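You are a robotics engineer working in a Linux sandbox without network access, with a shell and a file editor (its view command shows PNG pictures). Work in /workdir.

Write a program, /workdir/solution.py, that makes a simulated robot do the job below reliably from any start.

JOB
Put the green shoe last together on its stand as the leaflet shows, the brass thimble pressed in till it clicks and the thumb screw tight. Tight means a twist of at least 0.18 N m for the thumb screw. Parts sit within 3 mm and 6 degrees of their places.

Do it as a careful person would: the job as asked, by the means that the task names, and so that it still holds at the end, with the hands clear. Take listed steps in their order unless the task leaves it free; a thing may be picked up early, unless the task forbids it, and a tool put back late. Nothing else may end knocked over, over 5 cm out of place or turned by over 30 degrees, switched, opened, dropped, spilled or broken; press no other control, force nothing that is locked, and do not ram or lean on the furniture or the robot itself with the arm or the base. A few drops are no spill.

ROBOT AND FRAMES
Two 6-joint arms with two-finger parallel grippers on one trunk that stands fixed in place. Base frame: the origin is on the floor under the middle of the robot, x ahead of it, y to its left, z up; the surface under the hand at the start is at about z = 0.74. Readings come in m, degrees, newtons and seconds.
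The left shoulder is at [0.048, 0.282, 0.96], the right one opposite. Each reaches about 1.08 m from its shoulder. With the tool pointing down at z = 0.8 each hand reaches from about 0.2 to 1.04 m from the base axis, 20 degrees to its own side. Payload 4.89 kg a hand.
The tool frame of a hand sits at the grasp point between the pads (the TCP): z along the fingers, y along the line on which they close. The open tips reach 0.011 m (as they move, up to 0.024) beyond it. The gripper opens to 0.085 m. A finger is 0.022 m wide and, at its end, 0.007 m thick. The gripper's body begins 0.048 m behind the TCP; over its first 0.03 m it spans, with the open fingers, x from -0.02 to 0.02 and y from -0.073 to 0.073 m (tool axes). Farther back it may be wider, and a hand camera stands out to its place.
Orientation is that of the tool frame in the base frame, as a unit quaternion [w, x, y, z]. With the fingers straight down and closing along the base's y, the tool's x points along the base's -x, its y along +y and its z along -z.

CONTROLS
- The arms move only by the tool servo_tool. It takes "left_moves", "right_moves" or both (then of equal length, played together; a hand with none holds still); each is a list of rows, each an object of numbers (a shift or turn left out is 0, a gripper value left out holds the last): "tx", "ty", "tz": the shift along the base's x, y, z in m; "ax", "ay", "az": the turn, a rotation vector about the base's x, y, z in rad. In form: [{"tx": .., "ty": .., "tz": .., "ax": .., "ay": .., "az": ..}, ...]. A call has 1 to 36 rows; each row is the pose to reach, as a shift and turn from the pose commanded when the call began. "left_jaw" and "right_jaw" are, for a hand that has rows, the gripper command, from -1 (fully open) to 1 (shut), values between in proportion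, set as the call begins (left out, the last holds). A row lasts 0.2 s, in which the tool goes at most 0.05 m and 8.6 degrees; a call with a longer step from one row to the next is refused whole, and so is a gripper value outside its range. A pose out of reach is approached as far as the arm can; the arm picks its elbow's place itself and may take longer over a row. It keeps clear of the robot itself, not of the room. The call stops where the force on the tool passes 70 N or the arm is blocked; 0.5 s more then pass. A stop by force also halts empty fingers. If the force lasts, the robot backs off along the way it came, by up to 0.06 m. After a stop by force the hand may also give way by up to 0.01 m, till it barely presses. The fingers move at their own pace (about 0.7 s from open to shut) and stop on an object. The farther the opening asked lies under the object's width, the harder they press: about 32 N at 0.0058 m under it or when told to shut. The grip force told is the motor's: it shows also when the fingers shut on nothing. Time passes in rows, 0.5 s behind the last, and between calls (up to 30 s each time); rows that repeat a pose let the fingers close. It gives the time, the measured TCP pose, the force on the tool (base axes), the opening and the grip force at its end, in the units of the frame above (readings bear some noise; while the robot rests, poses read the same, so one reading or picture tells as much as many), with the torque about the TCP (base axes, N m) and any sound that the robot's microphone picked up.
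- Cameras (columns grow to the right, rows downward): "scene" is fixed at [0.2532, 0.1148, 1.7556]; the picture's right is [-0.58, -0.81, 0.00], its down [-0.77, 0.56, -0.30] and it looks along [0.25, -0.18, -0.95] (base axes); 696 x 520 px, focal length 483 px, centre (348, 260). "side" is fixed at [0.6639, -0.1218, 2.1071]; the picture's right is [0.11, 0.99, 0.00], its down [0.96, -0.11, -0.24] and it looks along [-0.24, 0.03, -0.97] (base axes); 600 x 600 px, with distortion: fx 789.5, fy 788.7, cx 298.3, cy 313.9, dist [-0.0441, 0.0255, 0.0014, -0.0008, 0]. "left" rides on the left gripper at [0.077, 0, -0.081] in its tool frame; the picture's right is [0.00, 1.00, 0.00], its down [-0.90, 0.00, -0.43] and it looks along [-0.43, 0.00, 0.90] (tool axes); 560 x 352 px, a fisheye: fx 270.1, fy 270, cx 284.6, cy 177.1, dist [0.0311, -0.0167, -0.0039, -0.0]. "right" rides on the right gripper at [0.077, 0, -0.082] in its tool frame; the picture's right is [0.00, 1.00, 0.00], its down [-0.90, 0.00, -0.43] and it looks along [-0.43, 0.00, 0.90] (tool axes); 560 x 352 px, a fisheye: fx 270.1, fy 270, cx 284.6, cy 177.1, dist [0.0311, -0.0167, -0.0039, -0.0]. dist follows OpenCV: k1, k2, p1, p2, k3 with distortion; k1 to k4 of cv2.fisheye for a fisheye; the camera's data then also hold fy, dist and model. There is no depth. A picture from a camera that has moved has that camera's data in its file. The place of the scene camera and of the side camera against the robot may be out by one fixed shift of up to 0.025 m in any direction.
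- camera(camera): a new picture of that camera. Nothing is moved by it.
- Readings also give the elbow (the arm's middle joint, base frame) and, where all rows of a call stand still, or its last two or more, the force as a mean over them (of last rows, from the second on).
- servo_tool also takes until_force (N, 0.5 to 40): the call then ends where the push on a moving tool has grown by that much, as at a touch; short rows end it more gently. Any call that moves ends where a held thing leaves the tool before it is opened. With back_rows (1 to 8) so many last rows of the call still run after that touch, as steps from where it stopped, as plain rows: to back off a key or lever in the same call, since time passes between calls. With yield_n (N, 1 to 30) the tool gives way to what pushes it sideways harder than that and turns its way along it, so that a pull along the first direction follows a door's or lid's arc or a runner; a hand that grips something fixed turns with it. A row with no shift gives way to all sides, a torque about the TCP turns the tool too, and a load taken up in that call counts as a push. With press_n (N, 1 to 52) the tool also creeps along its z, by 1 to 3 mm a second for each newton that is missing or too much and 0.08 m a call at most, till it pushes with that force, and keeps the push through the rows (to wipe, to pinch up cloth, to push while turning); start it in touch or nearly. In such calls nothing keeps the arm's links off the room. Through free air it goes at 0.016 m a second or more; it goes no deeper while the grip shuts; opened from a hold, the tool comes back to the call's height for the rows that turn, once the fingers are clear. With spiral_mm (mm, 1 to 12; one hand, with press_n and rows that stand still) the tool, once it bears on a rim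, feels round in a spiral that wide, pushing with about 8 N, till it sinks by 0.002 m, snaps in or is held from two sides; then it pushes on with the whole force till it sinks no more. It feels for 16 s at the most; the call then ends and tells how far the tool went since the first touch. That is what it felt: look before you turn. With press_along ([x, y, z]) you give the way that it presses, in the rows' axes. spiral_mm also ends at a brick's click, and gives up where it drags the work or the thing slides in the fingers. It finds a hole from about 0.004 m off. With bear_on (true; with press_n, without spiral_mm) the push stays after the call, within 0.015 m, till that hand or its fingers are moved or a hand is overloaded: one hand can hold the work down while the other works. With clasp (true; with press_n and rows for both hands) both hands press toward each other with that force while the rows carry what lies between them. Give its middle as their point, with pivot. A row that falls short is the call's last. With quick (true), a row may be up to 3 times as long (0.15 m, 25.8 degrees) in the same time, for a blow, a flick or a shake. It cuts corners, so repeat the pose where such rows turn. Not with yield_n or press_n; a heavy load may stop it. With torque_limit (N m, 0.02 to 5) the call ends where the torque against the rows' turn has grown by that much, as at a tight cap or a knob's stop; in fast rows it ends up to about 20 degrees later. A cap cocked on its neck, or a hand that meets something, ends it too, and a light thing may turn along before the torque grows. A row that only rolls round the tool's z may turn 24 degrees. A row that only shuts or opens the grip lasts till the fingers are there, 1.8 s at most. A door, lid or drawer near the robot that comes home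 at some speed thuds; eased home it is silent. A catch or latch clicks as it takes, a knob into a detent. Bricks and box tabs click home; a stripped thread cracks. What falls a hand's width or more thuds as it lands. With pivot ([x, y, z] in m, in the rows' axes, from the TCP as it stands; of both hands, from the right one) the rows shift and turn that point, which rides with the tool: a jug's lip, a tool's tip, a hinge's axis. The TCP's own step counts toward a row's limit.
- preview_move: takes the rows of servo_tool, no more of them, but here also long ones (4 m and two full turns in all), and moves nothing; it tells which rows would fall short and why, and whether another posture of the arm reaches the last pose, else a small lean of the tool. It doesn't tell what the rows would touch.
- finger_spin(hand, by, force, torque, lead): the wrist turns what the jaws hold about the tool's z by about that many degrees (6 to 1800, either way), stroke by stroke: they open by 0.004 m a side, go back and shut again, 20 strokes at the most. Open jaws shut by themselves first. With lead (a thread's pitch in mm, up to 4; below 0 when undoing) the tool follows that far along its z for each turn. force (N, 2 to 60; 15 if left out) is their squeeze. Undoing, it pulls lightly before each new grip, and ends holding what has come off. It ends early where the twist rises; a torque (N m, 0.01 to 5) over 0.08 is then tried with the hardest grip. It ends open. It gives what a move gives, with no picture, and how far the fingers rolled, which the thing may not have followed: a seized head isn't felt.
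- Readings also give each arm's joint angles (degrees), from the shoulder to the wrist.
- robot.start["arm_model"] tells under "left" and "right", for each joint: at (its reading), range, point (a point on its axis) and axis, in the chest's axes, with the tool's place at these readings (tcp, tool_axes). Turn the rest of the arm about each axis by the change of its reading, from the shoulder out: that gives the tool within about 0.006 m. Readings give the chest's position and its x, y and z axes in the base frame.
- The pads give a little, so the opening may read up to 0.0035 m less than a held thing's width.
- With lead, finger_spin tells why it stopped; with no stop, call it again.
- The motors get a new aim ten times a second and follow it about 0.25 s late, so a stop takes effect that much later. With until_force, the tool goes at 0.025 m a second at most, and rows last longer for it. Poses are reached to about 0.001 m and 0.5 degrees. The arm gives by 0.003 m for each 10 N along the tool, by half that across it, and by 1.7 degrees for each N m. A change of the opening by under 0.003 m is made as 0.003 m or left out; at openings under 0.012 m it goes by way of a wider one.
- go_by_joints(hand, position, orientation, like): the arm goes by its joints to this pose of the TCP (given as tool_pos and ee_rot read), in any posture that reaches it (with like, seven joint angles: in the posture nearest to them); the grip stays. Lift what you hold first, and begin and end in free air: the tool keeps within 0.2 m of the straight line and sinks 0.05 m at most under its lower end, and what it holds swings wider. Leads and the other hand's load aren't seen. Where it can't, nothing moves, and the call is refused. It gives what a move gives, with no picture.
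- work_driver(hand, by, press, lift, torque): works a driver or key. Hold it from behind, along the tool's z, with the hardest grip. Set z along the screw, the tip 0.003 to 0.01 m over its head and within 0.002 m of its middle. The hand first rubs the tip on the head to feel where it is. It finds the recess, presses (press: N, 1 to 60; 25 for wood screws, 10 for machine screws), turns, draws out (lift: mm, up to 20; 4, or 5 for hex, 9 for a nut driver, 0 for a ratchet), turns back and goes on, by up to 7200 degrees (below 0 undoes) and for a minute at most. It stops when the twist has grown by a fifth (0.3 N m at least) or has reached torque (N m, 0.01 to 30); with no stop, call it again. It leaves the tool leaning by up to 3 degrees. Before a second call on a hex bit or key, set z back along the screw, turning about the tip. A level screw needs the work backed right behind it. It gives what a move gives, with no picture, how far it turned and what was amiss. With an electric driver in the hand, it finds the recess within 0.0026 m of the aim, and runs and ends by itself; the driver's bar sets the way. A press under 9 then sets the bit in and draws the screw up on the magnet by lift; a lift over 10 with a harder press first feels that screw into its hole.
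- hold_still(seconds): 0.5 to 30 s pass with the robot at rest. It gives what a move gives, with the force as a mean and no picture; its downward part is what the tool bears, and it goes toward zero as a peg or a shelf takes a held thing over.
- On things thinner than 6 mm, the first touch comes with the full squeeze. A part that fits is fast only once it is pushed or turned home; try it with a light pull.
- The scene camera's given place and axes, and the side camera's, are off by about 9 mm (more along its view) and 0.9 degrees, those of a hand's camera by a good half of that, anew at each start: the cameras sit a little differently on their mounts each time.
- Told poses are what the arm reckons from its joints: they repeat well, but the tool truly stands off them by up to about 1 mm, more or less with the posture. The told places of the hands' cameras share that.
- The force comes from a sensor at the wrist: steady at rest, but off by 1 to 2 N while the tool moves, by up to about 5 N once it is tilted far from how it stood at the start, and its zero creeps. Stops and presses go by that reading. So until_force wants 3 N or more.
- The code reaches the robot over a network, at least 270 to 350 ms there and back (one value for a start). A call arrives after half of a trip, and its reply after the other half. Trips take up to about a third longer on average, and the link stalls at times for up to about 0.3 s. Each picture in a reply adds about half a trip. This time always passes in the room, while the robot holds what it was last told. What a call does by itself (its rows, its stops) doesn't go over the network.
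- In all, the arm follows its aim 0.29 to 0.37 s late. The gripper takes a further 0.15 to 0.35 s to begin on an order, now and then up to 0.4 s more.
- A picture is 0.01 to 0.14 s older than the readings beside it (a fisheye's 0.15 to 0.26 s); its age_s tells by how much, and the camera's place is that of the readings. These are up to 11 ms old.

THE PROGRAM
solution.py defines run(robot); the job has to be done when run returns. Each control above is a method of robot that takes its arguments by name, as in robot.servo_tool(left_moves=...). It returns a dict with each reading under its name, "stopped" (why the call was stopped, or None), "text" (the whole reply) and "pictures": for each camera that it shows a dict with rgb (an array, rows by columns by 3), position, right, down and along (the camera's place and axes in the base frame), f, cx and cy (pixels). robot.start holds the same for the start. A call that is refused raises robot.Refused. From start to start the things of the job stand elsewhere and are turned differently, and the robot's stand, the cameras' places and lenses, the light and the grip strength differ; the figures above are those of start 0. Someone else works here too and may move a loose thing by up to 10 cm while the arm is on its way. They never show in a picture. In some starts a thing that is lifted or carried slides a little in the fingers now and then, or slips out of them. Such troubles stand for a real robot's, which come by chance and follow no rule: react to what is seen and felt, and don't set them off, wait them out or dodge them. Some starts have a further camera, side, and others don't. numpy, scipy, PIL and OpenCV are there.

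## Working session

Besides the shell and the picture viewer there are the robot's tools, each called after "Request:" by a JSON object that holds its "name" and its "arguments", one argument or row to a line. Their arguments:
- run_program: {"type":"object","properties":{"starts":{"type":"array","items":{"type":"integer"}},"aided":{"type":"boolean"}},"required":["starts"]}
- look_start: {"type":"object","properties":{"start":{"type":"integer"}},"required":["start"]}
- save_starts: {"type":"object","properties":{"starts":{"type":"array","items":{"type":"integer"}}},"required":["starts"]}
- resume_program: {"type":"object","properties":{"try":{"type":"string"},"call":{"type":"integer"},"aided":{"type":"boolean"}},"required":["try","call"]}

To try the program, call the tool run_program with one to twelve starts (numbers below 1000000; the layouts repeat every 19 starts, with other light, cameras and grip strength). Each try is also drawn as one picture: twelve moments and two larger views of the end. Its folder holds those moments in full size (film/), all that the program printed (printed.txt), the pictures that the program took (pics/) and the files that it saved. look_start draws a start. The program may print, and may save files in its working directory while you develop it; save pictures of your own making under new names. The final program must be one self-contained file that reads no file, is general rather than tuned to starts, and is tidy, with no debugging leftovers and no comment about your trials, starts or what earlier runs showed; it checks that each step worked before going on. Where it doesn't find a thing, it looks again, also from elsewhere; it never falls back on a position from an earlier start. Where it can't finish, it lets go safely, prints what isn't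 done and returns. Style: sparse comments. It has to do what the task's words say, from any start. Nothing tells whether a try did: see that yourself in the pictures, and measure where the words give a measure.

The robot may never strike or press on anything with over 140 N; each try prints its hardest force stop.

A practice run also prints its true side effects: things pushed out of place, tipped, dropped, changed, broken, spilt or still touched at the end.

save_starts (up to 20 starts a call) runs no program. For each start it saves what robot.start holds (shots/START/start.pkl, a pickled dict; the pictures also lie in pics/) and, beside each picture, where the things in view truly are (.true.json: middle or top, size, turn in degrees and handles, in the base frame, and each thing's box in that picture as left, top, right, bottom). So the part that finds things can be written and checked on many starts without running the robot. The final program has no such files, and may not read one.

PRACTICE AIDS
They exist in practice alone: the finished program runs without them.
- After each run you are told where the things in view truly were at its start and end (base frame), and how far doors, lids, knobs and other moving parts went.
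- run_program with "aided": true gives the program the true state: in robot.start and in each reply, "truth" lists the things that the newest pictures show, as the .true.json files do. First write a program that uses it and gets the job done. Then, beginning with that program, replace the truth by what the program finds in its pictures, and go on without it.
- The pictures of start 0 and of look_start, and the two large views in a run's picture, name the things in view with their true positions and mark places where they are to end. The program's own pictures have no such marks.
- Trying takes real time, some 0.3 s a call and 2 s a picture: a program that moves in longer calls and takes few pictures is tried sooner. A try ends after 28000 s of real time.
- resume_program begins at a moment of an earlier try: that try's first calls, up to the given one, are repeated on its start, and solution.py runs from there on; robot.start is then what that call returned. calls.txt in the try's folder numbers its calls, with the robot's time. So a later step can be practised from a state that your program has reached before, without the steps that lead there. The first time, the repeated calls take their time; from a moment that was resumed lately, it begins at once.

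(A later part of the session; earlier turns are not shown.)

View /workdir/view/a.png

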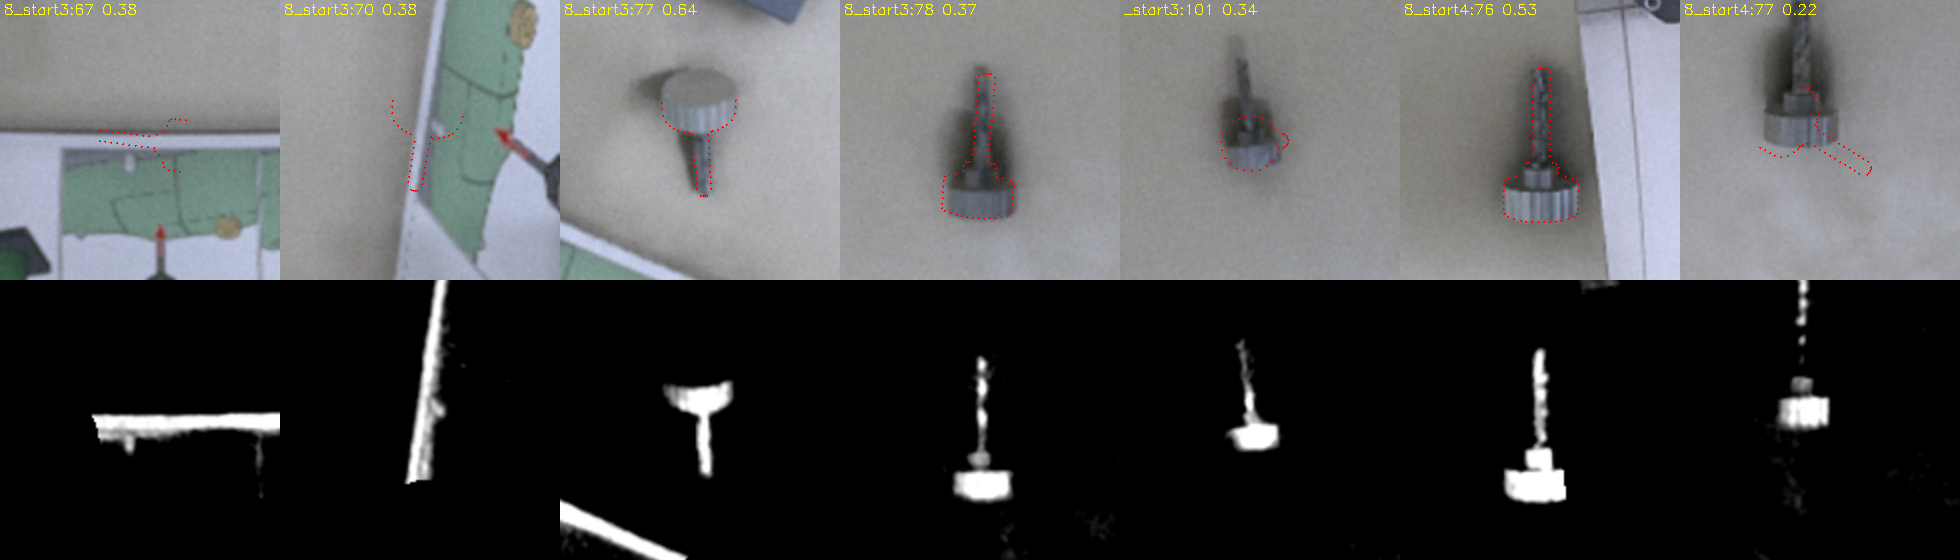

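```bash
cd /workdir/dev; wc -l src/*.py; cat mk.sh; cat src/a_geometry.py src/b_shapes.py
```

```text
  103 src/a_geometry.py
   99 src/b_shapes.py
  356 src/c_vision.py
   72 src/d_astray.py
  105 src/e_grasp.py
   86 src/f_arm.py
  514 src/g_job.py
 1335 total
#!/bin/bash
cd /workdir; cat dev/src/[a-z]_*.py "$@" > solution.py; python -m py_compile solution.py && wc -l solution.py
"""Puts the shoe last together on its stand with the right arm, guided by its hand camera.

Poses are 4x4 matrices in the base frame, in metres. The parts share the frame of the last:
origin in the middle of the stand's top, y toward the toe, z up.
"""
from collections import Counter, namedtuple
from dataclasses import dataclass
from functools import cached_property, partial
from itertools import product

import cv2
import numpy as np
from numpy.linalg import inv, norm
from scipy.interpolate import CubicSpline
from scipy.ndimage import gaussian_filter1d, map_coordinates
from scipy.optimize import least_squares
from scipy.spatial.transform import Rotation

MM = 1e-3
DEG = np.pi / 180
TABLE_Z = 0.74
STAND_HEIGHT = 0.0195
UP = np.array([0.0, 0.0, 1.0])
SHOULDER = np.array([0.048, -0.282, 0.96])


# ---------------------------------------------------------------- poses

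def frame(position=(0, 0, 0), rotation=np.eye(3)):
    pose = np.eye(4)
    pose[:3, :3], pose[:3, 3] = rotation, position
    return pose


def nudge(six):
    return frame(six[:3], Rotation.from_rotvec(six[3:]).as_matrix())


def difference(to, start):
    """Shift and rotation vector, in base axes, that lead from one pose to another."""
    turn = Rotation.from_matrix(to[:3, :3] @ start[:3, :3].T).as_rotvec()
    return np.r_[to[:3, 3] - start[:3, 3], turn]


def about(axis, degrees):
    return frame(rotation=Rotation.from_euler(axis, degrees, degrees=True).as_matrix())


def level(position, yaw):
    return frame(position) @ about("z", yaw)


def raised(pose, height):
    return frame(height * UP) @ pose


def carry(pose, points):
    return np.asarray(points) @ pose[:3, :3].T + pose[:3, 3]


def wrap(degrees):
    return (degrees + 180) % 360 - 180


def heading(vector):
    return np.arctan2(vector[1], vector[0]) / DEG


def tool(position, yaw=0.0, pitch=0.0):
    """Hand pointing down. At yaw 0 its camera is on the robot's side; pitch swings the tips away from it."""
    return level(position, yaw) @ about("y", 180 - pitch)


def tool_yaw(pose):
    return wrap(heading(pose[:3, 1]) - 90)


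def bearing(pose):
    return heading(pose[:3, 3] - SHOULDER)


def wrist_turn(pose):
    """The right arm's last joint, which ends at 175 degrees either way."""
    return wrap(tool_yaw(pose) - bearing(pose))


def reach(gap):
    """How far the finger tips lie beyond the TCP."""
    return 0.0238 - 0.055 * (1 - np.sqrt(1 - ((gap / 2 - 0.005) / 0.057) ** 2))


def box(*axes):
    return np.array(list(product(*axes)), float)


def finger_boxes(gap):
    tip, side = reach(gap), gap / 2
    finger = [box((-0.011, 0.011), (side, side + 0.008), (tip - 0.018, tip)),
              box((-0.011, 0.011), (side, side + 0.016), (tip - 0.038, tip - 0.018)),
              np.r_[box((-0.0195, 0.0195), (side + 0.002, side + 0.030), (tip - 0.040,)),
                    box((-0.0195, 0.0195), (0.004, 0.045 + 0.66 * side), (-0.075,))]]
    return np.array([piece * (1, sign, 1) for piece in finger for sign in (1, -1)])


# ---------------------------------------------------------------- shapes

# Cross sections of the last in mm: y, left, right, sole, crest, exponent of the superellipse.
SECTIONS = np.array([
    (-110, -2.0, 2.0, 0.3, 48.9, 1.83), (-109, -5.8, 5.6, 0, 53.4, 1.83), (-106.5, -11.3, 10.9, 0, 60.2, 1.84),
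    (-102, -17.0, 16.6, 0, 64.3, 1.85), (-96, -22.3, 21.9, 0, 65.3, 1.86), (-88, -26.0, 25.6, 0, 66.0, 1.88),
    (-79, -28.6, 28.1, 0, 66.2, 1.91), (-68, -28.8, 28.7, 0, 66.3, 1.91), (-56, -27.8, 28.9, 0, 67.1, 1.89),
    (-43, -26.0, 29.0, 0, 67.6, 1.87), (-30, -22.7, 29.2, 0, 67.3, 1.86), (-21, -21.6, 29.5, 0, 66.1, 1.89),
    (-12, -22.3, 30.6, 0, 65.5, 1.93), (-4, -23.6, 32.1, 0, 64.7, 1.97), (4, -25.5, 33.8, 0, 59.1, 2.03),
    (12, -28.9, 35.8, 0, 52.8, 2.12), (20, -33.9, 38.0, 0, 47.1, 2.21), (27, -38.0, 39.3, 0, 42.3, 2.29),
    (36, -41.0, 39.8, 0, 37.7, 2.35), (46, -43.0, 39.7, 0, 33.6, 2.41), (56, -43.6, 39.4, 0, 30.9, 2.47),
    (66, -42.9, 36.6, 0.3, 28.5, 2.53), (76, -41.6, 32.0, 0.9, 25.8, 2.62), (85, -38.9, 26.9, 1.7, 23.5, 2.69),
    (93, -34.8, 20.6, 2.8, 21.5, 2.76), (99, -29.8, 13.9, 4.1, 19.6, 2.81), (104, -23.7, 6.9, 5.1, 17.8, 2.85),
    (107.5, -18.1, 1.3, 5.8, 16.2, 2.88), (109.3, -13.4, -3.6, 6.7, 14.3, 2.89), (110, -10.3, -6.5, 7.8, 12.0, 2.9)])
DECK, TOP = 33.0, 59.6


def section(y, low, high):
    left, right, sole, crest, n = (np.interp(y, SECTIONS[:, 0], column) for column in SECTIONS.T[1:])
    low, high = max(low, sole), min(high, crest - 0.1)
    z = low + (high - low) * np.array([0, 0.06, 0.2, 0.38, 0.55, 0.7, 0.82, 0.91, 0.97, 1])
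    half = (1 - ((z - sole) / (crest - sole)) ** n) ** (1 / n) * (right - left - 0.3) / 2
    return np.c_[(left + right) / 2 + np.r_[half, -half], np.full(2 * len(z), y), np.r_[z, z]] * MM


def loft(start, end, low=0.0, high=TOP):
    ys = [start, *(y for y in SECTIONS[:, 0] if start + 2 < y < end - 2 or 100 < abs(y) < 110 and start < y < end), end]
    rings = [section(y, low, high) for y in ys]
    return np.array([np.r_[a, b] for a, b in zip(rings, rings[1:])])


def circle(radius, centre, count=20):
    angle = np.arange(count) * 2 * np.pi / count
    return (np.c_[radius * np.cos(angle), radius * np.sin(angle), 0 * angle] + centre) * MM


def lathe(*steps):
    return np.array([np.r_[circle(r, (0, 0, low)), circle(r, (0, 0, high))] for r, low, high in steps])


def lying(tilt, height):
    """Rest pose of a turned part, its head toward +x."""
    return frame((0, 0, height * MM)) @ about("y", 90 - tilt)


def white_line(count=200):
    """Points and tangents of the outline that is drawn on the stand."""
    knots = np.r_[SECTIONS[:, [2, 0]], SECTIONS[::-1][:, [1, 0]], SECTIONS[:1, [2, 0]]] * MM
    length = np.r_[0, np.cumsum(norm(np.diff(knots, axis=0), axis=1))]
    spline = CubicSpline(length, np.c_[knots, 0 * length], bc_type="periodic")
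    at = np.arange(count) * length[-1] / count
    return spline(at), spline(at, 1)


@dataclass(frozen=True, eq=False)
class Shape:
    name: str
    colour: str
    pieces: np.ndarray      # convex pieces, as corner points
    rest: np.ndarray        # pose when it rests on a top with its middle over the origin
    holes: tuple = ()       # radius and centre in mm
    unsure: tuple = ()      # low and high corner in mm of a region where the pieces miss its outline

    @cached_property
    def skin(self):
        """Points all over its sides, the most scattered ones first."""
        points = np.linspace(self.pieces[:, :20], self.pieces[:, 20:], 9).reshape(-1, 3)
        chosen, distance = [], norm(points - points.mean(0), axis=1)
        for _ in range(300):
            chosen.append(points[distance.argmax()])
            distance = np.minimum(distance, norm(points - chosen[-1], axis=1))
        return np.array(chosen)

    @cached_property
    def middle(self):
        return (self.pieces.min((0, 1)) + self.pieces.max((0, 1))) / 2

    def resting(self, position, yaw):
        return level(position, yaw) @ self.rest

    def spot(self, pose):
        return (pose @ inv(self.rest))[:3, 3]

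    def yaw(self, pose):
        return heading((pose @ inv(self.rest))[:3, 0])


STAND = Shape("stand", "slate", box((-0.06, 0.06), (-0.13, 0.13), (-STAND_HEIGHT, 0))[None], frame(STAND_HEIGHT * UP))
FOREPART = Shape("forepart", "green", np.r_[loft(-30.2, 26.3, high=DECK), loft(26.3, 110)], frame((0.002, -0.04, 0)),
                 ((3.2, (2.8, -7.8, DECK)),), ((-12, -40, -1), (18, -27, 70)))
HEEL = Shape("heel", "green", loft(-110, -31.4), frame((0, 0.068, 0)),
             ((7.25, (-0.2, -68, TOP)),), ((-21, -40, -1), (21, 0, 45)))
INSTEP = Shape("instep block", "green", loft(-30.8, 25.7, low=DECK) + (0, 0.0008, 0), frame((0, 0.002, -DECK * MM)),
               ((3.6, (2.8, -7.8, TOP)),))
THIMBLE = Shape("thimble", "brass", lathe((6.8, -26, 0), (10, 0, 9)), frame((0.006, 0, 0)) @ lying(7.3, 9.9))
SCREW = Shape("thumb screw", "steel", lathe((2.85, -33, 0), (6, 0, 6), (13, 6, 17)), lying(14.6, 11.1))

PLUGS = {FOREPART: INSTEP, HEEL: THIMBLE, INSTEP: SCREW}
```

```bash
cd /workdir/dev; cat src/c_vision.py src/d_astray.py
```

```text
# ---------------------------------------------------------------- vision

class Camera:
    """What is learnt about the hand camera during the job."""

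    def __init__(self):
        self.mount = np.eye(4)
        self.table_colour = np.ones(3, np.float32)


class View:
    def __init__(self, camera, picture, hand, gap):
        u, _, vt = np.linalg.svd(np.c_[picture["right"], picture["down"], picture["along"]])
        self.camera, self.hand, self.gap = camera, hand, gap
        self.told = frame(picture["position"], u @ vt)
        self.rgb = np.asarray(picture["rgb"])
        self.focal = np.array([picture["f"], picture["fy"]])
        self.centre = np.array([picture["cx"], picture["cy"]])
        self.lens = np.r_[np.array(picture["dist"])[3::-1], 1]

    @property
    def pose(self):
        return self.told @ self.camera.mount

    def project(self, points):
        local = carry(inv(self.pose), points)
        radius = np.hypot(local[..., 0], local[..., 1]) + 1e-12
        angle = np.minimum(np.arctan2(radius, local[..., 2]), 1.4)
        return local[..., :2] * (angle * np.polyval(self.lens, angle ** 2) / radius)[..., None] * self.focal + self.centre

    def cover(self, pieces, grow=0):
        return fill(self.project(pieces), self.rgb.shape[:2], grow)

    @cached_property
    def usable(self):
        """Pixels inside the lens's circle that the hand doesn't hide."""
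        rows, columns = np.indices(self.rgb.shape[:2])
        inside = np.hypot(columns - self.centre[0], rows - self.centre[1]) < 0.98 * self.focal[0]
        palm = box((-0.02, 0.016), (-0.025, 0.025), (-0.078, -0.052))
        hidden = self.cover(carry(self.hand, [*finger_boxes(self.gap), palm]), 2)
        return cv2.erode((inside & ~hidden).astype(np.uint8), np.ones((7, 7)), borderValue=0).astype(np.float32)

    @cached_property
    def channels(self):
        """Colour measures that are near 0 on the table, in light and in shade."""
        red, green, blue = np.moveaxis(self.rgb / self.camera.table_colour, 2, 0)
        light = (red + green + blue) / 3
        cool = (blue - 0.6 * red - 0.4 * green) / (light + 0.4)
        greenness = (green - 0.7 * red - 0.3 * blue) / (light + 0.4)
        steel = np.clip(cool, -0.03, 0.2)
        around = cv2.medianBlur(np.uint8(1000 * cv2.blur(steel, (5, 5)) + 30.5), 91) / np.float32(1000) - 0.03
        return {"light": np.log(light + 0.15), "dark": -light, "green": greenness, "cool": cool,
                "brass": (np.minimum(red, green) - blue) / (light + 0.4),
                "steel": steel - np.clip(around, -0.01, 0.03) - np.maximum(greenness - 0.1, 0),
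                "slate": cool / (light + 0.3) - np.maximum(greenness - 0.05, 0)}

    def likeness(self, colour):
        """From 0 to 1, how much each pixel looks like that colour."""
        smooth = {name: cv2.GaussianBlur(self.channels[name], (0, 0), 1.0)
                  for name in (("cool", "green") if colour == "table" else (colour,))}
        if colour == "table":
            return np.clip(2 - np.hypot(smooth["cool"] / 0.03, smooth["green"] / 0.025), 0, 1)
        low, high = COLOUR_RANGE[colour]
        like = np.clip((smooth[colour] - low) / (high - low), 0, 1)
        if colour == "steel":
            size = round(0.012 * self.focal[0] / max(self.pose[2, 3] - TABLE_Z, 0.1))
            patches = np.uint8(cv2.GaussianBlur(like, (0, 0), 2) > 0.25)
            bulk = cv2.dilate(cv2.erode(patches, disc(size)), disc(2 * size)) & cv2.dilate(patches, disc(2))
            like *= 1 - bulk
        return like

    def overhead(self, image, grid):
        """The image on a grid of points, and where it is known."""
        u, v = np.moveaxis(self.project(grid).astype(np.float32), 2, 0)
        return cv2.remap(image, u, v, cv2.INTER_LINEAR), cv2.remap(self.usable, u, v, cv2.INTER_NEAREST)


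COLOUR_RANGE = {"green": (0.06, 0.16), "brass": (0.2, 0.35), "steel": (0.015, 0.075), "slate": (0.04, 0.1)}
EDGE_STRENGTH = {"green": 0.012, "brass": 0.025, "steel": 0.007, "slate": 0.008, "dark": 0.015}


def fill(polygons, size, grow=0):
    mask = np.zeros(size, np.uint8)
    for points in polygons:
        cv2.fillConvexPoly(mask, cv2.convexHull(np.round(points * 16).astype(np.int32)), 1, shift=4)
    return cv2.dilate(mask, disc(grow)) > 0


def disc(radius):
    return cv2.getStructuringElement(cv2.MORPH_ELLIPSE, (2 * radius + 1,) * 2)


def sample(image, pixels):
    return map_coordinates(image, [pixels[..., 1], pixels[..., 0]], order=1, mode="nearest")


def plane_grid(centre, half, pitch):
    x, y = np.meshgrid(*(np.arange(-h, h + pitch / 2, pitch) for h in np.broadcast_to(half, 2)), indexing="ij")
    return np.stack([x, y, 0 * x], 2) + centre


def mirror_face(shape, pose, eye):
    """The screw's flat top, if it faces the eye: it mirrors the table and can't be told from it."""
    face = carry(pose, shape.pieces[-1, 20:])
    return [face] if shape is SCREW and (eye - face[0]) @ pose[:3, 2] > 0 else []


def sweep(shape, views, centre, radius):
    """Best match over places and turns of a resting shape near centre: score up to 1, pose, and other turns."""
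    extent = norm(carry(shape.rest, shape.pieces), axis=2).max()
    pitch = extent / 24
    half = int(1.5 * extent / pitch) + 5
    grid = plane_grid(centre, radius + half * pitch, pitch)
    maps = [view.overhead(view.likeness(shape.colour), grid) for view in views]

    def cast(pieces, eye):
        shadows = (eye + (piece - eye) * (centre[2] - eye[2]) / np.minimum(piece[:, 2:] - eye[2], -0.01) for piece in pieces)
        return fill([(shadow - centre)[:, 1::-1] / pitch + half for shadow in shadows], (2 * half + 1,) * 2)

    matches = []
    for yaw in range(0, 360, 10):
        pose, sums = shape.resting(centre, yaw), 0
        for view, (like, known) in zip(views, maps):
            eye = view.pose[:3, 3]
            inside = cast(carry(pose, shape.pieces), eye) & ~cast(mirror_face(shape, pose, eye), eye)
            ring = cv2.dilate(np.uint8(inside), disc(5)) - cv2.dilate(np.uint8(inside), disc(1))
            sums = sums + np.array([cv2.matchTemplate(image, np.float32(part / max(part.sum(), 1)), cv2.TM_CCORR)
                                    for part in (inside, ring) for image in (like * known, known)])
        score = sums[0] / np.maximum(sums[1], 0.7) - sums[2] / np.maximum(sums[3], 0.05)
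        i, j = np.unravel_index(score.argmax(), score.shape)
        matches.append((score[i, j], shape.resting(grid[i + half, j + half], yaw)))
    scores = np.array([score for score, _ in matches])
    peaks = (scores >= np.roll(scores, 1)) & (scores >= np.roll(scores, -1))
    return [matches[k] for k in np.argsort(-scores) if peaks[k]]


def outline(view, shape, pose, beside=()):
    """Points of the shape on its visible outline, with the outward normals in the picture."""
    placed = carry(pose, shape.pieces)
    points, normals = [], []
    for piece, corners in zip(shape.pieces, view.project(placed)):
        a = cv2.convexHull(corners.astype(np.float32), returnPoints=False)[:, 0]
        for i, j in zip(a, np.roll(a, -1)):
            step = corners[j] - corners[i]
            length = np.hypot(*step)
            count = max(1, round(length / 3)) if length > 1 else 0
            points += [piece[i] + (piece[j] - piece[i]) * (k + 0.5) / count for k in range(count)]
            normals += [(step[1] / length, -step[0] / length)] * count if count else []
    points, normals = np.reshape(points, (-1, 3)), np.reshape(normals, (-1, 2))
    pixels = view.project(carry(pose, points))
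    covered = view.cover(placed)
    for other, other_pose in beside:
        covered |= view.cover(carry(other_pose, other.pieces), 3)
    for face in mirror_face(shape, pose, view.pose[:3, 3]):
        covered |= view.cover([face], 3)
    keep = (sample(covered.astype(np.float32), pixels + 2 * normals) < 0.3) & (sample(view.usable, pixels) > 0.9)
    if shape.unsure:
        keep &= ~np.all((points / MM > shape.unsure[0]) & (points / MM < shape.unsure[1]), axis=1)
    return points[keep], normals[keep]


def hole_rims(view, shape, pose, beside=()):
    plugged = any(other is PLUGS.get(shape) for other, _ in beside)
    points = np.reshape([circle(radius, centre) for radius, centre in shape.holes if not plugged], (-1, 20, 3))
    pixels = view.project(carry(pose, points))
    step = np.roll(pixels, -1, 1) - np.roll(pixels, 1, 1)
    normals = step[..., ::-1] * (1, -1) / norm(step, axis=2, keepdims=True)
    normals *= np.sign(np.sum(normals * (pixels - pixels.mean(1, keepdims=True)), 2, keepdims=True))
    keep = sample(view.usable, pixels) > 0.9
    return points[keep], normals[keep]


def strongest(image, pixels, normals, window, order):
    """Along each normal, the place and strength of the best falling edge (order 1) or bright line (order 2)."""
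    offsets = np.arange(-window - 3, window + 3.01, 0.5)
    line = pixels[:, None] + normals[:, None] * offsets[:, None]
    across = (normals[:, ::-1] * (-1, 1))[:, None]
    profile = sum(sample(image, line + side * across) for side in (-1.2, 0, 1.2)) / 3
    response = -2 * gaussian_filter1d(profile, 2, axis=1, order=order)[:, 5:-5]
    rows, best = np.arange(len(pixels)), response[:, 1:-1].argmax(1) + 1
    before, peak, after = (response[rows, best + k] for k in (-1, 0, 1))
    fine = (before - after) / (2 * (before - 2 * peak + after) - 1e-9)
    found = pixels + normals * (offsets[5:-5][best] + 0.5 * np.clip(fine, -1, 1))[:, None]
    return found, peak * (np.abs(fine) <= 0.5)


def fit(shape, views, pose, spread, pivot=None, windows=(8, 5, 3, 2, 2), beside=()):
    """Refines a pose on the outline and hole rims. spread: expected error in mm and degrees about the pivot.

    Returns the pose and the share of the outline and rims that lies on an edge.
    """
    pivot = frame(carry(pose, shape.pieces.mean((0, 1)))) if pivot is None else pivot
    spread = np.array(spread) * np.repeat([MM, DEG], 3)

    def moved(x):
        return pivot @ nudge(x * spread) @ inv(pivot) @ pose

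    def misses(x, marks):
        now = moved(x)
        return np.concatenate([np.sum((view.project(carry(now, points)) - found) * normals, 1)
                               for view, points, normals, found in marks])

    x = np.zeros(6)
    for window in windows:
        marks, totals, now = [], [], moved(x)
        for view in views:
            for source, colour in ((outline, shape.colour), (hole_rims, "dark")):
                points, normals = source(view, shape, now, beside)
                found, strength = strongest(view.channels[colour], view.project(carry(now, points)), normals, window, 1)
                good = strength > EDGE_STRENGTH[colour]
                marks.append((view, points[good], normals[good], found[good]))
                totals.append(len(points))
        trust = np.repeat([0.5, 2] * len(views), [len(mark[1]) for mark in marks])
        for _ in range(3):
            miss = misses(x, marks)
            slope = np.array([(misses(x + 1e-3 * unit, marks) - miss) * 1e3 for unit in np.eye(6)])
            weight = trust / (1 + (miss / (0.3 * window)) ** 2)
            x = x - np.linalg.solve(slope * weight @ slope.T + np.eye(6), slope * weight @ miss + x)
    return moved(x), trust @ (np.abs(misses(x, marks)) < 1) / max(np.dot([0.5, 2] * len(views), totals), 15)


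ON_TOP = (10, 10, 0.5, 0.3, 0.3, 10)


def locate(shape, views, centre, radius):
    """Finds a resting shape near centre. Returns its pose and how sure that is, from 0 to 1."""
    matches = sweep(shape, views, centre, radius)
    if norm(shape.spot(matches[0][1]) - centre) > 0.02:
        matches = sweep(shape, views, shape.spot(matches[0][1]), 0.02)
    fits = [(*fit(shape, views, pose, ON_TOP), score) for score, pose in matches[:4] if score > matches[0][0] - 0.2]
    pose, share, score = max(fits or [(matches[0][1], 0, 0)], key=lambda f: f[1] + f[2])
    return pose, min(share, score)


def fit_white_line(views, stand, calibrate=False, windows=(10, 6, 4, 3, 2, 2)):
    """Refines the stand's pose, and if asked the camera's mount, on the stand's white line."""
    camera, (points, tangents) = views[0].camera, white_line()
    mount = camera.mount
    spread = np.r_[[20 * MM] * 2, 0.5 * MM, [0.2 * DEG] * 2, 10 * DEG, [8 * MM] * 3, [1 * DEG] * 3][:12 if calibrate else 6]

    def placed(x):
        if calibrate:
            camera.mount = mount @ nudge((x * spread)[6:])
        return stand @ nudge((x * spread)[:6])

    def misses(x):
        now = carry(placed(x), points)
        return np.concatenate([np.sum((view.project(now[good]) - found) * normals, 1)
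                               for view, good, normals, found in marks] + [0.3 * x])

    x = np.zeros(len(spread))
    for window in windows:
        marks, total, now = [], 0, placed(x)
        for view in views:
            pixels = view.project(carry(now, points))
            step = view.project(carry(now, points + MM * tangents)) - pixels
            normals = step[:, ::-1] * (1, -1) / norm(step, axis=1, keepdims=True)
            found, strength = strongest(view.channels["light"], pixels, normals, window, 2)
            seen = sample(view.usable, pixels) > 0.9
            good = seen & (strength > 0.02)
            marks.append((view, good, normals[good], found[good]))
            total += seen.sum()
        x = least_squares(misses, x, loss="cauchy", f_scale=0.2 * window, max_nfev=12).x
    share = np.sum(np.abs(misses(x)[:-len(x)]) < 0.7) / max(total, 60)
    return placed(x), share


def candidates(shape, views, region, count):
    """Places in the region that have the shape's colour from all sides and bare table around them."""
    centre, half = region
    pitch = 0.003
    grid = plane_grid(np.r_[centre, TABLE_Z + 0.008], half, pitch)
    like, bare = (overhead_mean(views, colour, grid) for colour in (shape.colour, "table"))
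    size = norm(carry(shape.rest, shape.pieces)[..., :2], axis=2).max() / pitch
    like = like ** 2
    score = cv2.GaussianBlur(like, (0, 0), size / 3) - 0.8 * cv2.GaussianBlur(like, (0, 0), size)
    score *= cv2.GaussianBlur(bare, (0, 0), size + 3) > 0.2
    peaks = np.argwhere((score >= cv2.dilate(score, disc(int(size / 2)))) & (score > 0.02))
    return [np.r_[grid[i, j, :2], TABLE_Z] for i, j in sorted(peaks, key=lambda p: -score[tuple(p)])[:count]]


def overhead_mean(views, colour, grid):
    """Likeness on the grid, with most weight on the views that look straight down on each point."""
    total, weights = 0, 1e-6
    for view in views:
        like, known = view.overhead(view.likeness(colour), grid)
        rays = view.pose[:3, 3] - grid
        weight = known * (rays[..., 2] / norm(rays, axis=2)) ** 8
        total, weights = total + weight * like, weights + weight
    return (total / weights).astype(np.float32)


def bare_table(views, grid, without=None):
    """Where on the grid some view sees the table's top, or the one thing that is left out."""
    bare = 0
    for view in views:
        like = view.likeness("table")
        if without:
            like[view.cover(carry(without[1], without[0].pieces), 4)] = 1
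        bare = np.maximum(bare, np.prod(view.overhead(like, grid), 0))
    return cv2.medianBlur(np.uint8(bare > 0.5), 3)


def on_grid(values, grid):
    """The values as a function of points."""
    pitch = grid[1, 0, 0] - grid[0, 0, 0]
    return lambda points: sample(values, (points - grid[0, 0])[..., 1::-1] / pitch)


def room_map(views, without=None):
    """Distance from points of the table to the nearest thing on it."""
    grid = plane_grid(np.r_[WORK_AREA[0], TABLE_Z], WORK_AREA[1], 0.004)
    return on_grid(0.004 * cv2.distanceTransform(bare_table(views, grid, without), cv2.DIST_L2, 5), grid)


def best_views(views, point, count):
    seeing = [view for view in views if sample(view.usable, view.project(point[None]))[0] > 0.9]
    return sorted(seeing, key=lambda view: norm(view.pose[:2, 3] - point[:2]))[:count]


def bare_around(shape, views, pose):
    """Share of bare table around a shape, in the view that shows most of it."""
    shares = []
    for view in views:
        pieces, size = carry(pose, shape.pieces), 0.012 * view.focal[0] / norm((view.pose - pose)[:3, 3])
        ring = view.cover(pieces, round(1.4 * size)) & ~view.cover(pieces, round(0.4 * size)) & (view.usable > 0)
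        shares.append(view.likeness("table")[ring].sum() / max(ring.sum(), 50))
    return max(shares)


def search(shape, views, region):
    """Poses at which the shape may rest in the region, the likeliest first."""
    found = []
    for place in candidates(shape, views, region, 16 if shape is SCREW else 6):
        near = best_views(views, place, 3)
        if near:
            score, pose = sweep(shape, near, place, 0.05 if shape is STAND else 0.025)[0]
            found.append((score * (bare_around(shape, near, pose) if shape is SCREW else 1), pose))
    return [(score, pose) for score, pose in sorted(found, key=lambda f: -f[0]) if score > 0.1]


def table_colour(views, region):
    """The commonest hue in the region, at its usual brightness."""
    grid = plane_grid(np.r_[region[0], TABLE_Z], region[1], 0.004)
    seen = [view.overhead(cv2.blur(view.rgb.astype(np.float32), (3, 3)), grid) for view in views]
    colours = np.concatenate([rgb[known > 0] for rgb, known in seen]) + 1
    hues = np.log(colours[:, ::2] / colours[:, 1:2])
    counts, *edges = np.histogram2d(*hues.T, bins=100, range=[(-1, 1)] * 2)
    peak = np.unravel_index(cv2.GaussianBlur(counts, (0, 0), 1).argmax(), counts.shape)
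    near = norm(hues - [edge[k] + 0.01 for edge, k in zip(edges, peak)], axis=1) < 0.06
    return (np.exp(np.insert(np.median(hues[near], 0), 1, 0)) * np.median(colours[near, 1])).astype(np.float32)


WORK_AREA = (np.array([0.48, -0.14]), np.array([0.32, 0.48]))



# ---------------------------------------------------------------- things that lie anyhow

def unexplained(view, shape, beside):
    """Pixels of the shape's colour that belong to none of the things beside it."""
    fresh = (view.likeness(shape.colour) > 0.5) & (view.usable > 0)
    for other, pose in beside:
        if other.colour == shape.colour:
            fresh &= ~view.cover(carry(pose, other.pieces), 3)
    return cv2.morphologyEx(np.uint8(fresh), cv2.MORPH_OPEN, disc(1))


def stray_points(shape, views, near, spread, beside):
    """Points about near that most views show in the shape's colour, the likeliest first."""
    pitch, size = 0.004, np.ptp(shape.skin, axis=0).min()
    masks, layers = [np.float32(unexplained(view, shape, beside)) for view in views], []
    heights = TABLE_Z + np.arange(0.01, 0.1, 0.008)
    for z in heights:
        grid = plane_grid((*near[:2], z), 2 * spread, pitch)
        like, known = np.sum([view.overhead(mask, grid) for view, mask in zip(views, masks)], 0)
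        layers.append(cv2.GaussianBlur((like / np.maximum(known, 3)) ** 2, (0, 0), size / pitch / 3))
    score = np.max(layers, 0) / (1 + np.sum((grid - near)[..., :2] ** 2, 2) / spread ** 2)
    peaks = np.argwhere((score >= cv2.dilate(score, disc(8))) & (score > 0.003))
    return [np.r_[grid[i, j, :2], heights[np.argmax(layers, 0)[i, j]]] for i, j in sorted(peaks, key=lambda p: -score[tuple(p)])]


def locate_stray(shape, views, centre, beside, hints=()):
    """Finds a shape in any attitude near centre by climbing from many trial poses. Returns the pose and how sure it is."""
    random = np.random.default_rng(0)
    points, clues = shape.skin[:130] - shape.middle, []
    for view in views:
        inside = cv2.morphologyEx(np.uint8(view.likeness(shape.colour) > 0.5), cv2.MORPH_CLOSE, disc(4))
        outside = np.minimum(cv2.distanceTransform(np.uint8((inside == 0) & (view.usable > 0)), cv2.DIST_L2, 3), 15)
        _, blobs = cv2.connectedComponents(unexplained(view, shape, beside))
        pixels = np.argwhere((blobs > 0) & (cv2.erode(inside, disc(1)) == 0))[:, ::-1]
        apart = norm(pixels - view.project(centre), axis=1) * norm(view.pose[:3, 3] - centre) / view.focal[0]
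        labels = blobs[pixels[:, 1], pixels[:, 0]]
        size = norm(points, axis=1).max()
        pixels = pixels[np.isin(labels, labels[apart < 0.9 * size]) & (apart < 1.5 * size)]
        clues.append((view, outside, np.float32(random.permutation(pixels)[:24])))

    def cost(turns, shifts):
        placed = np.einsum("nij,pj->npi", turns.as_matrix(), points) + shifts[:, None]
        total = np.maximum(TABLE_Z - placed[..., 2].min(1), 0) / MM
        for view, outside, marks in clues:
            pixels = np.float32(view.project(placed))
            total += 3 * cv2.remap(outside, pixels[..., 0], pixels[..., 1], cv2.INTER_LINEAR).mean(1)
            squares = (marks ** 2).sum(1) - 2 * pixels @ marks.T + (pixels ** 2).sum(2)[..., None]
            total += np.sqrt(squares.min(1).clip(4, 400)).sum(1) / 24
        return total

    turns = Rotation.from_quat(random.normal(size=(900, 4)))
    shifts = np.tile(centre, (900, 1))
    for count, rounds, shake in ((900, 8, 8), (300, 14, 5), (100, 25, 3), (40, 40, 1.5)):
        costs = cost(turns, shifts)
        best = np.argsort(costs)[:count]
        turns, shifts, costs = turns[best], shifts[best], costs[best]
        for _ in range(rounds):
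            step = random.normal(size=(count, 6)) * shake * np.repeat([0.7 * MM, 1.6 * DEG], 3)
            trial = cost(Rotation.from_rotvec(step[:, 3:]) * turns, shifts + step[:, :3])
            step[trial >= costs] = 0
            turns, shifts, costs = Rotation.from_rotvec(step[:, 3:]) * turns, shifts + step[:, :3], np.minimum(costs, trial)

    starts = list(hints)
    for k in np.argsort(costs):
        pose = frame(shifts[k], turns[k].as_matrix()) @ frame(-shape.middle)
        if len(starts) < 8 and all(norm(difference(pose, other)[3:]) > 15 * DEG for other in starts):
            starts.append(pose)
    fits = [fit(shape, views, pose, (4, 4, 4, 8, 8, 8), None, (8, 6, 4, 3, 2, 2), beside) for pose in starts]
    costs = cost(Rotation.from_matrix([pose[:3, :3] for pose, _ in fits]), np.array([carry(pose, shape.middle) for pose, _ in fits]))
    return fits[np.argmax([share - 0.03 * loss for (_, share), loss in zip(fits, costs)])]
```

```bash
cd /workdir/dev; cat src/e_grasp.py src/f_arm.py
```

```text
# ---------------------------------------------------------------- grasps that put a thing right

STAND_PINS = np.array([(-37, 13, 16), (40.5, 5.5, 16), (-45.5, 80, 16), (36.5, 80, 16)]) * MM
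# Lines along which a green part can be pinched: a point in mm, an axis and the drawback.
PINCHES = {FOREPART: [((4, -14, 18), 0, 15), ((-1, 29, 11), 0, 0)],
           HEEL: [((0, -64, 22), 0, 0), ((0, -70, 47), 1, 4), ((0, -62, 30), 2, 8)],
           INSTEP: [((4, -12, 41), 0, 0), ((3, -2, 39), 1, 4)]}
WRIST = np.array([0, 0, -0.242])


def hand_points(gap):
    """Points on the fingers, the gripper's body, its camera and the wrist."""
    tip, side = reach(gap), gap / 2
    half = np.r_[box(np.linspace(-0.011, 0.011, 5), (side, side + 0.008), (tip, tip - 0.009)),
                 box((-0.011, 0, 0.011), (side, side + 0.016), (tip - 0.02, tip - 0.03)),
                 box((-0.02, 0, 0.02), (side + 0.002, side + 0.03), (tip - 0.04,)),
                 box((-0.02, 0.02), (0.02, 0.045 + 0.66 * side), (-0.05, -0.075)),
                 box((-0.04, 0.04), (0.01, 0.05), (-0.09, -0.14, -0.2)),
                 box((0.06, 0.1), (0.025,), (-0.075, -0.11))]
    return np.r_[half, half * (1, -1, 1)]


def wrist_is_clear(hand):
    """The room's wall is on the right: the wrist may lean that way only while it is far from it."""
    return carry(hand, WRIST)[1] > min(hand[1, 3] - 0.01, -0.39)


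def height_map(shape, pose, views, stand, beside):
    """Height of whatever surrounds the shape; unknown things count as tall as the parts block, unless it lies on them."""
    pitch, low = 0.0015, carry(pose, shape.skin)[:, 2].min()
    grid = plane_grid((*carry(pose, shape.middle)[:2], TABLE_Z), 0.2, pitch)
    slab = np.abs(carry(inv(stand), grid)[..., :2]) - (0.06, 0.13)
    aloft = low > TABLE_Z + 0.008 and slab[len(grid) // 2, len(grid) // 2].max() > 0
    heights = np.where(bare_table(views, grid, (shape, pose)) | (slab.max(2) < 0.008), TABLE_Z, low if aloft else 0.785)
    heights[slab.max(2) < 0] = stand[2, 3]
    bumps = [(carry(stand, STAND_PINS), 0.005), *((carry(place, other.skin), 0.003) for other, place in beside)]
    for points, radius in bumps:
        for point in points:
            near = np.abs(grid - point)[..., :2].max(2) < radius
            heights[near] = np.maximum(heights[near], point[2])
    return [on_grid(cv2.dilate(np.float32(heights), disc(margin)), grid) for margin in (0, 2, 5)]


def pinches(shape, pose):
    """Point, closing direction and drawback of each way to pinch the shape."""
    if shape in PINCHES:
        return [(carry(pose, np.array(point) * MM), pose[:3, axis], drawback) for point, axis, drawback in PINCHES[shape]]
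    head, yaw = carry(pose, shape.pieces[-1].mean(0)), heading(pose[:3, 2])
    ways = [(head, turn, abs(turn) / 4) for turn in (0, -20, 20, -40, 40)]
    ways += [(carry(pose, -0.015 * UP), 0, 12), (carry(pose, shape.middle), 90, 15)]
    return [(point, about("z", yaw + turn)[:3, 1], drawback) for point, turn, drawback in ways]


class Laying:
    """The attitudes in which the hand can put things down in a lane."""

    def __init__(self, lane):
        self.lane, hands = lane, []
        for yaw, pitch, roll in box(range(-135, 136, 15), range(-55, 41, 5), range(-30, 31, 10)):
            hand = tool(lane[:3, 3], yaw, pitch) @ about("x", roll)
            lean = -hand[:3, 2] @ lane[:3, :3]
            if lean[2] > np.cos(15 * DEG) or lean[2] > 0.55 and abs(heading(lean)) < 35:
                hands.append(hand[:3, :3])
        self.hands = np.array(hands)
        self.tilts = np.arccos(np.clip(-self.hands[:, 2, 2], -1, 1)) / DEG

    def best(self, shape, grip, gap):
        """The hand pose that lays the held shape most nearly as it should lie, and its drawback."""
        wanted = (self.lane @ shape.rest)[:3, 2]
        astray = np.arccos(np.clip(wanted @ self.hands @ grip[:3, 2], -1, 1)) / DEG
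        low = (self.hands[:, 2] @ carry(grip, shape.skin[:80]).T).min(1)
        fall = np.maximum(low + 0.001 - (self.hands[:, 2] @ hand_points(gap).T).min(1), 0)
        drawback = astray + 0.2 * self.tilts + 3 * fall / MM
        k = drawback.argmin()
        spot = carry(self.lane, (0.03 * (shape in PINCHES), 0, 0)) - self.hands[k] @ carry(grip, shape.middle)
        return frame((*spot[:2], TABLE_Z - low[k] + fall[k]), self.hands[k]), drawback[k]


def grasps(shape, pose, heights, laying, leaflet_x):
    """Drawback, hand pose and width of the grasps from which the shape can be laid as it should lie, best first."""
    skin, found = carry(pose, shape.skin), []
    for point, axis, drawback in pinches(shape, pose):
        if abs(axis[2]) > 0.65:
            continue
        for sign, pitch, depth, shift in box((1, -1), range(-45, 46, 15), (0.004, 0.007, 0.01), (0, -0.007, 0.007)):
            tips = (level(point, heading(sign * axis) - 90) @ about("x", np.arcsin(sign * axis[2]) / DEG)
                    @ about("y", 180 - pitch) @ frame((shift, 0, depth)))
            local = carry(inv(tips), skin)
            across = local[(np.abs(local[:, 0]) < 0.013) & (local[:, 2] < 0.002), 1]
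            width = np.ptp(across)
            if width > 0.082 or local[np.abs(local[:, 0]) < 0.022, 2].min() < -0.044 - reach(width):
                continue
            hand = tips @ frame((0, across.min() + width / 2, -reach(width)))
            if abs(wrist_turn(hand)) > 140 or not wrist_is_clear(hand):
                continue
            points = carry(hand, np.r_[hand_points(width), hand_points(min(width + 0.011, 0.085))])
            hits = np.array([np.maximum(height(points) + 0.001 - points[:, 2], 0) for height in heights]) / MM
            crowded = np.dot((20, 3, 1), np.sqrt(hits.clip(0, 10).sum(1)))
            crowded += np.maximum(points[:, 0] - 0.45 * (points[:, 2] - TABLE_Z) - leaflet_x, 0).max() / MM
            tilt = np.arccos(np.clip(-hand[2, 2], -1, 1)) / DEG
            found.append((drawback + crowded + 0.3 * tilt + (abs(shift) - depth) / MM, hand, width))
    found = [(cost + laying.best(shape, inv(hand) @ pose, width)[1], hand, width) for cost, hand, width in found]
    return sorted(found, key=lambda f: f[0])

# ---------------------------------------------------------------- the arm

class Trouble(Exception):
    """A step didn't work out."""


class Arm:
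    def __init__(self, robot, side):
        self.robot, self.side, self.reply = robot, side, robot.start

    def reading(self, name):
        return self.reply[f"{self.side}_{name}"]

    @property
    def pose(self):
        return frame(self.reading("tool_pos"), Rotation.from_quat(np.roll(self.reading("ee_rot"), -1)).as_matrix())

    @property
    def gap(self):
        return self.reading("finger_gap")

    @property
    def empty(self):
        return self.gap < 0.002 or "left the tool" in (self.reply["stopped"] or "")

    def path(self, start, end, step=0.04, turn=7.5):
        """Even steps from start to end, turning the way that the wrist has room for."""
        yaws = [bearing(pose) + wrist_turn(pose) for pose in (start, end)]
        first, last = (about("z", -yaw) @ frame(rotation=pose[:3, :3]) for yaw, pose in zip(yaws, (start, end)))
        lean, shift = difference(last, first)[3:], (end - start)[:3, 3]
        count = int(max(norm(shift) / step, np.hypot(yaws[1] - yaws[0], norm(lean) / DEG) / turn)) + 1
        return [level(start[:3, 3] + share * shift, yaws[0] + share * (yaws[1] - yaws[0]))
                @ nudge(np.r_[0, 0, 0, share * lean]) @ first for share in np.arange(1, count + 1) / count]

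    def rows(self, poses):
        names = "tx", "ty", "tz", "ax", "ay", "az"
        return {f"{self.side}_moves": [dict(zip(names, map(float, difference(pose, self.pose)))) for pose in poses]}

    def follow(self, poses, gap=None, **options):
        """Plays the poses; True if nothing stopped the hand."""
        if gap is not None:
            options[f"{self.side}_jaw"] = float(np.clip(1 - 2 * gap / 0.085, -1, 1))
        while poses:
            count = 1
            while count < min(len(poses), 36) and norm(difference(poses[count], self.pose)[3:]) < 130 * DEG:
                count += 1
            self.reply = self.robot.servo_tool(**self.rows(poses[:count]), **options)
            if self.reply["stopped"]:
                return False
            poses = poses[count:]
            if poses and norm(difference(poses[0], self.pose)[:3]) > 0.048:
                poses = self.path(self.pose, poses[0])[:-1] + poses
        return True

    def move(self, *targets, gap=None, step=0.04, turn=7.5):
        """A move through free air."""
        for aims in (targets, targets[-1:]):
            poses = [pose for a, b in zip([self.pose, *aims], aims) for pose in self.path(a, b, step, turn)]
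            if not self.follow(poses + [aims[-1]] * 2, gap):
                raise Trouble(f"the hand was stopped: {self.reply['stopped']}")
            miss = difference(aims[-1], self.pose)
            if norm(miss[:3]) < 0.003 and norm(miss[3:]) < 2 * DEG:
                return
        raise Trouble("the hand can't reach its aim")

    def settle(self, target):
        """Takes out what is left of the error after a move."""
        self.move(target, step=0.01)
        for _ in range(2):
            if norm(difference(target, self.pose)[:3]) > 0.25 * MM:
                self.move(target)

    def feel(self, target, force=6, step=0.004):
        """A guarded move; True if it ended at a touch."""
        return not self.follow(self.path(self.pose, target, step, 2) + [target], until_force=force)

    def jaws(self, gap):
        self.follow([self.pose] * 6, gap)

    def press(self, force, rows=6, **options):
        self.follow([self.pose] * rows, press_n=force, press_along=[0, 0, -1], **options)

    def can_reach(self, target):
        return "short" not in self.robot.preview_move(**self.rows(self.path(self.pose, target, 0.2, 45)))["text"]
```

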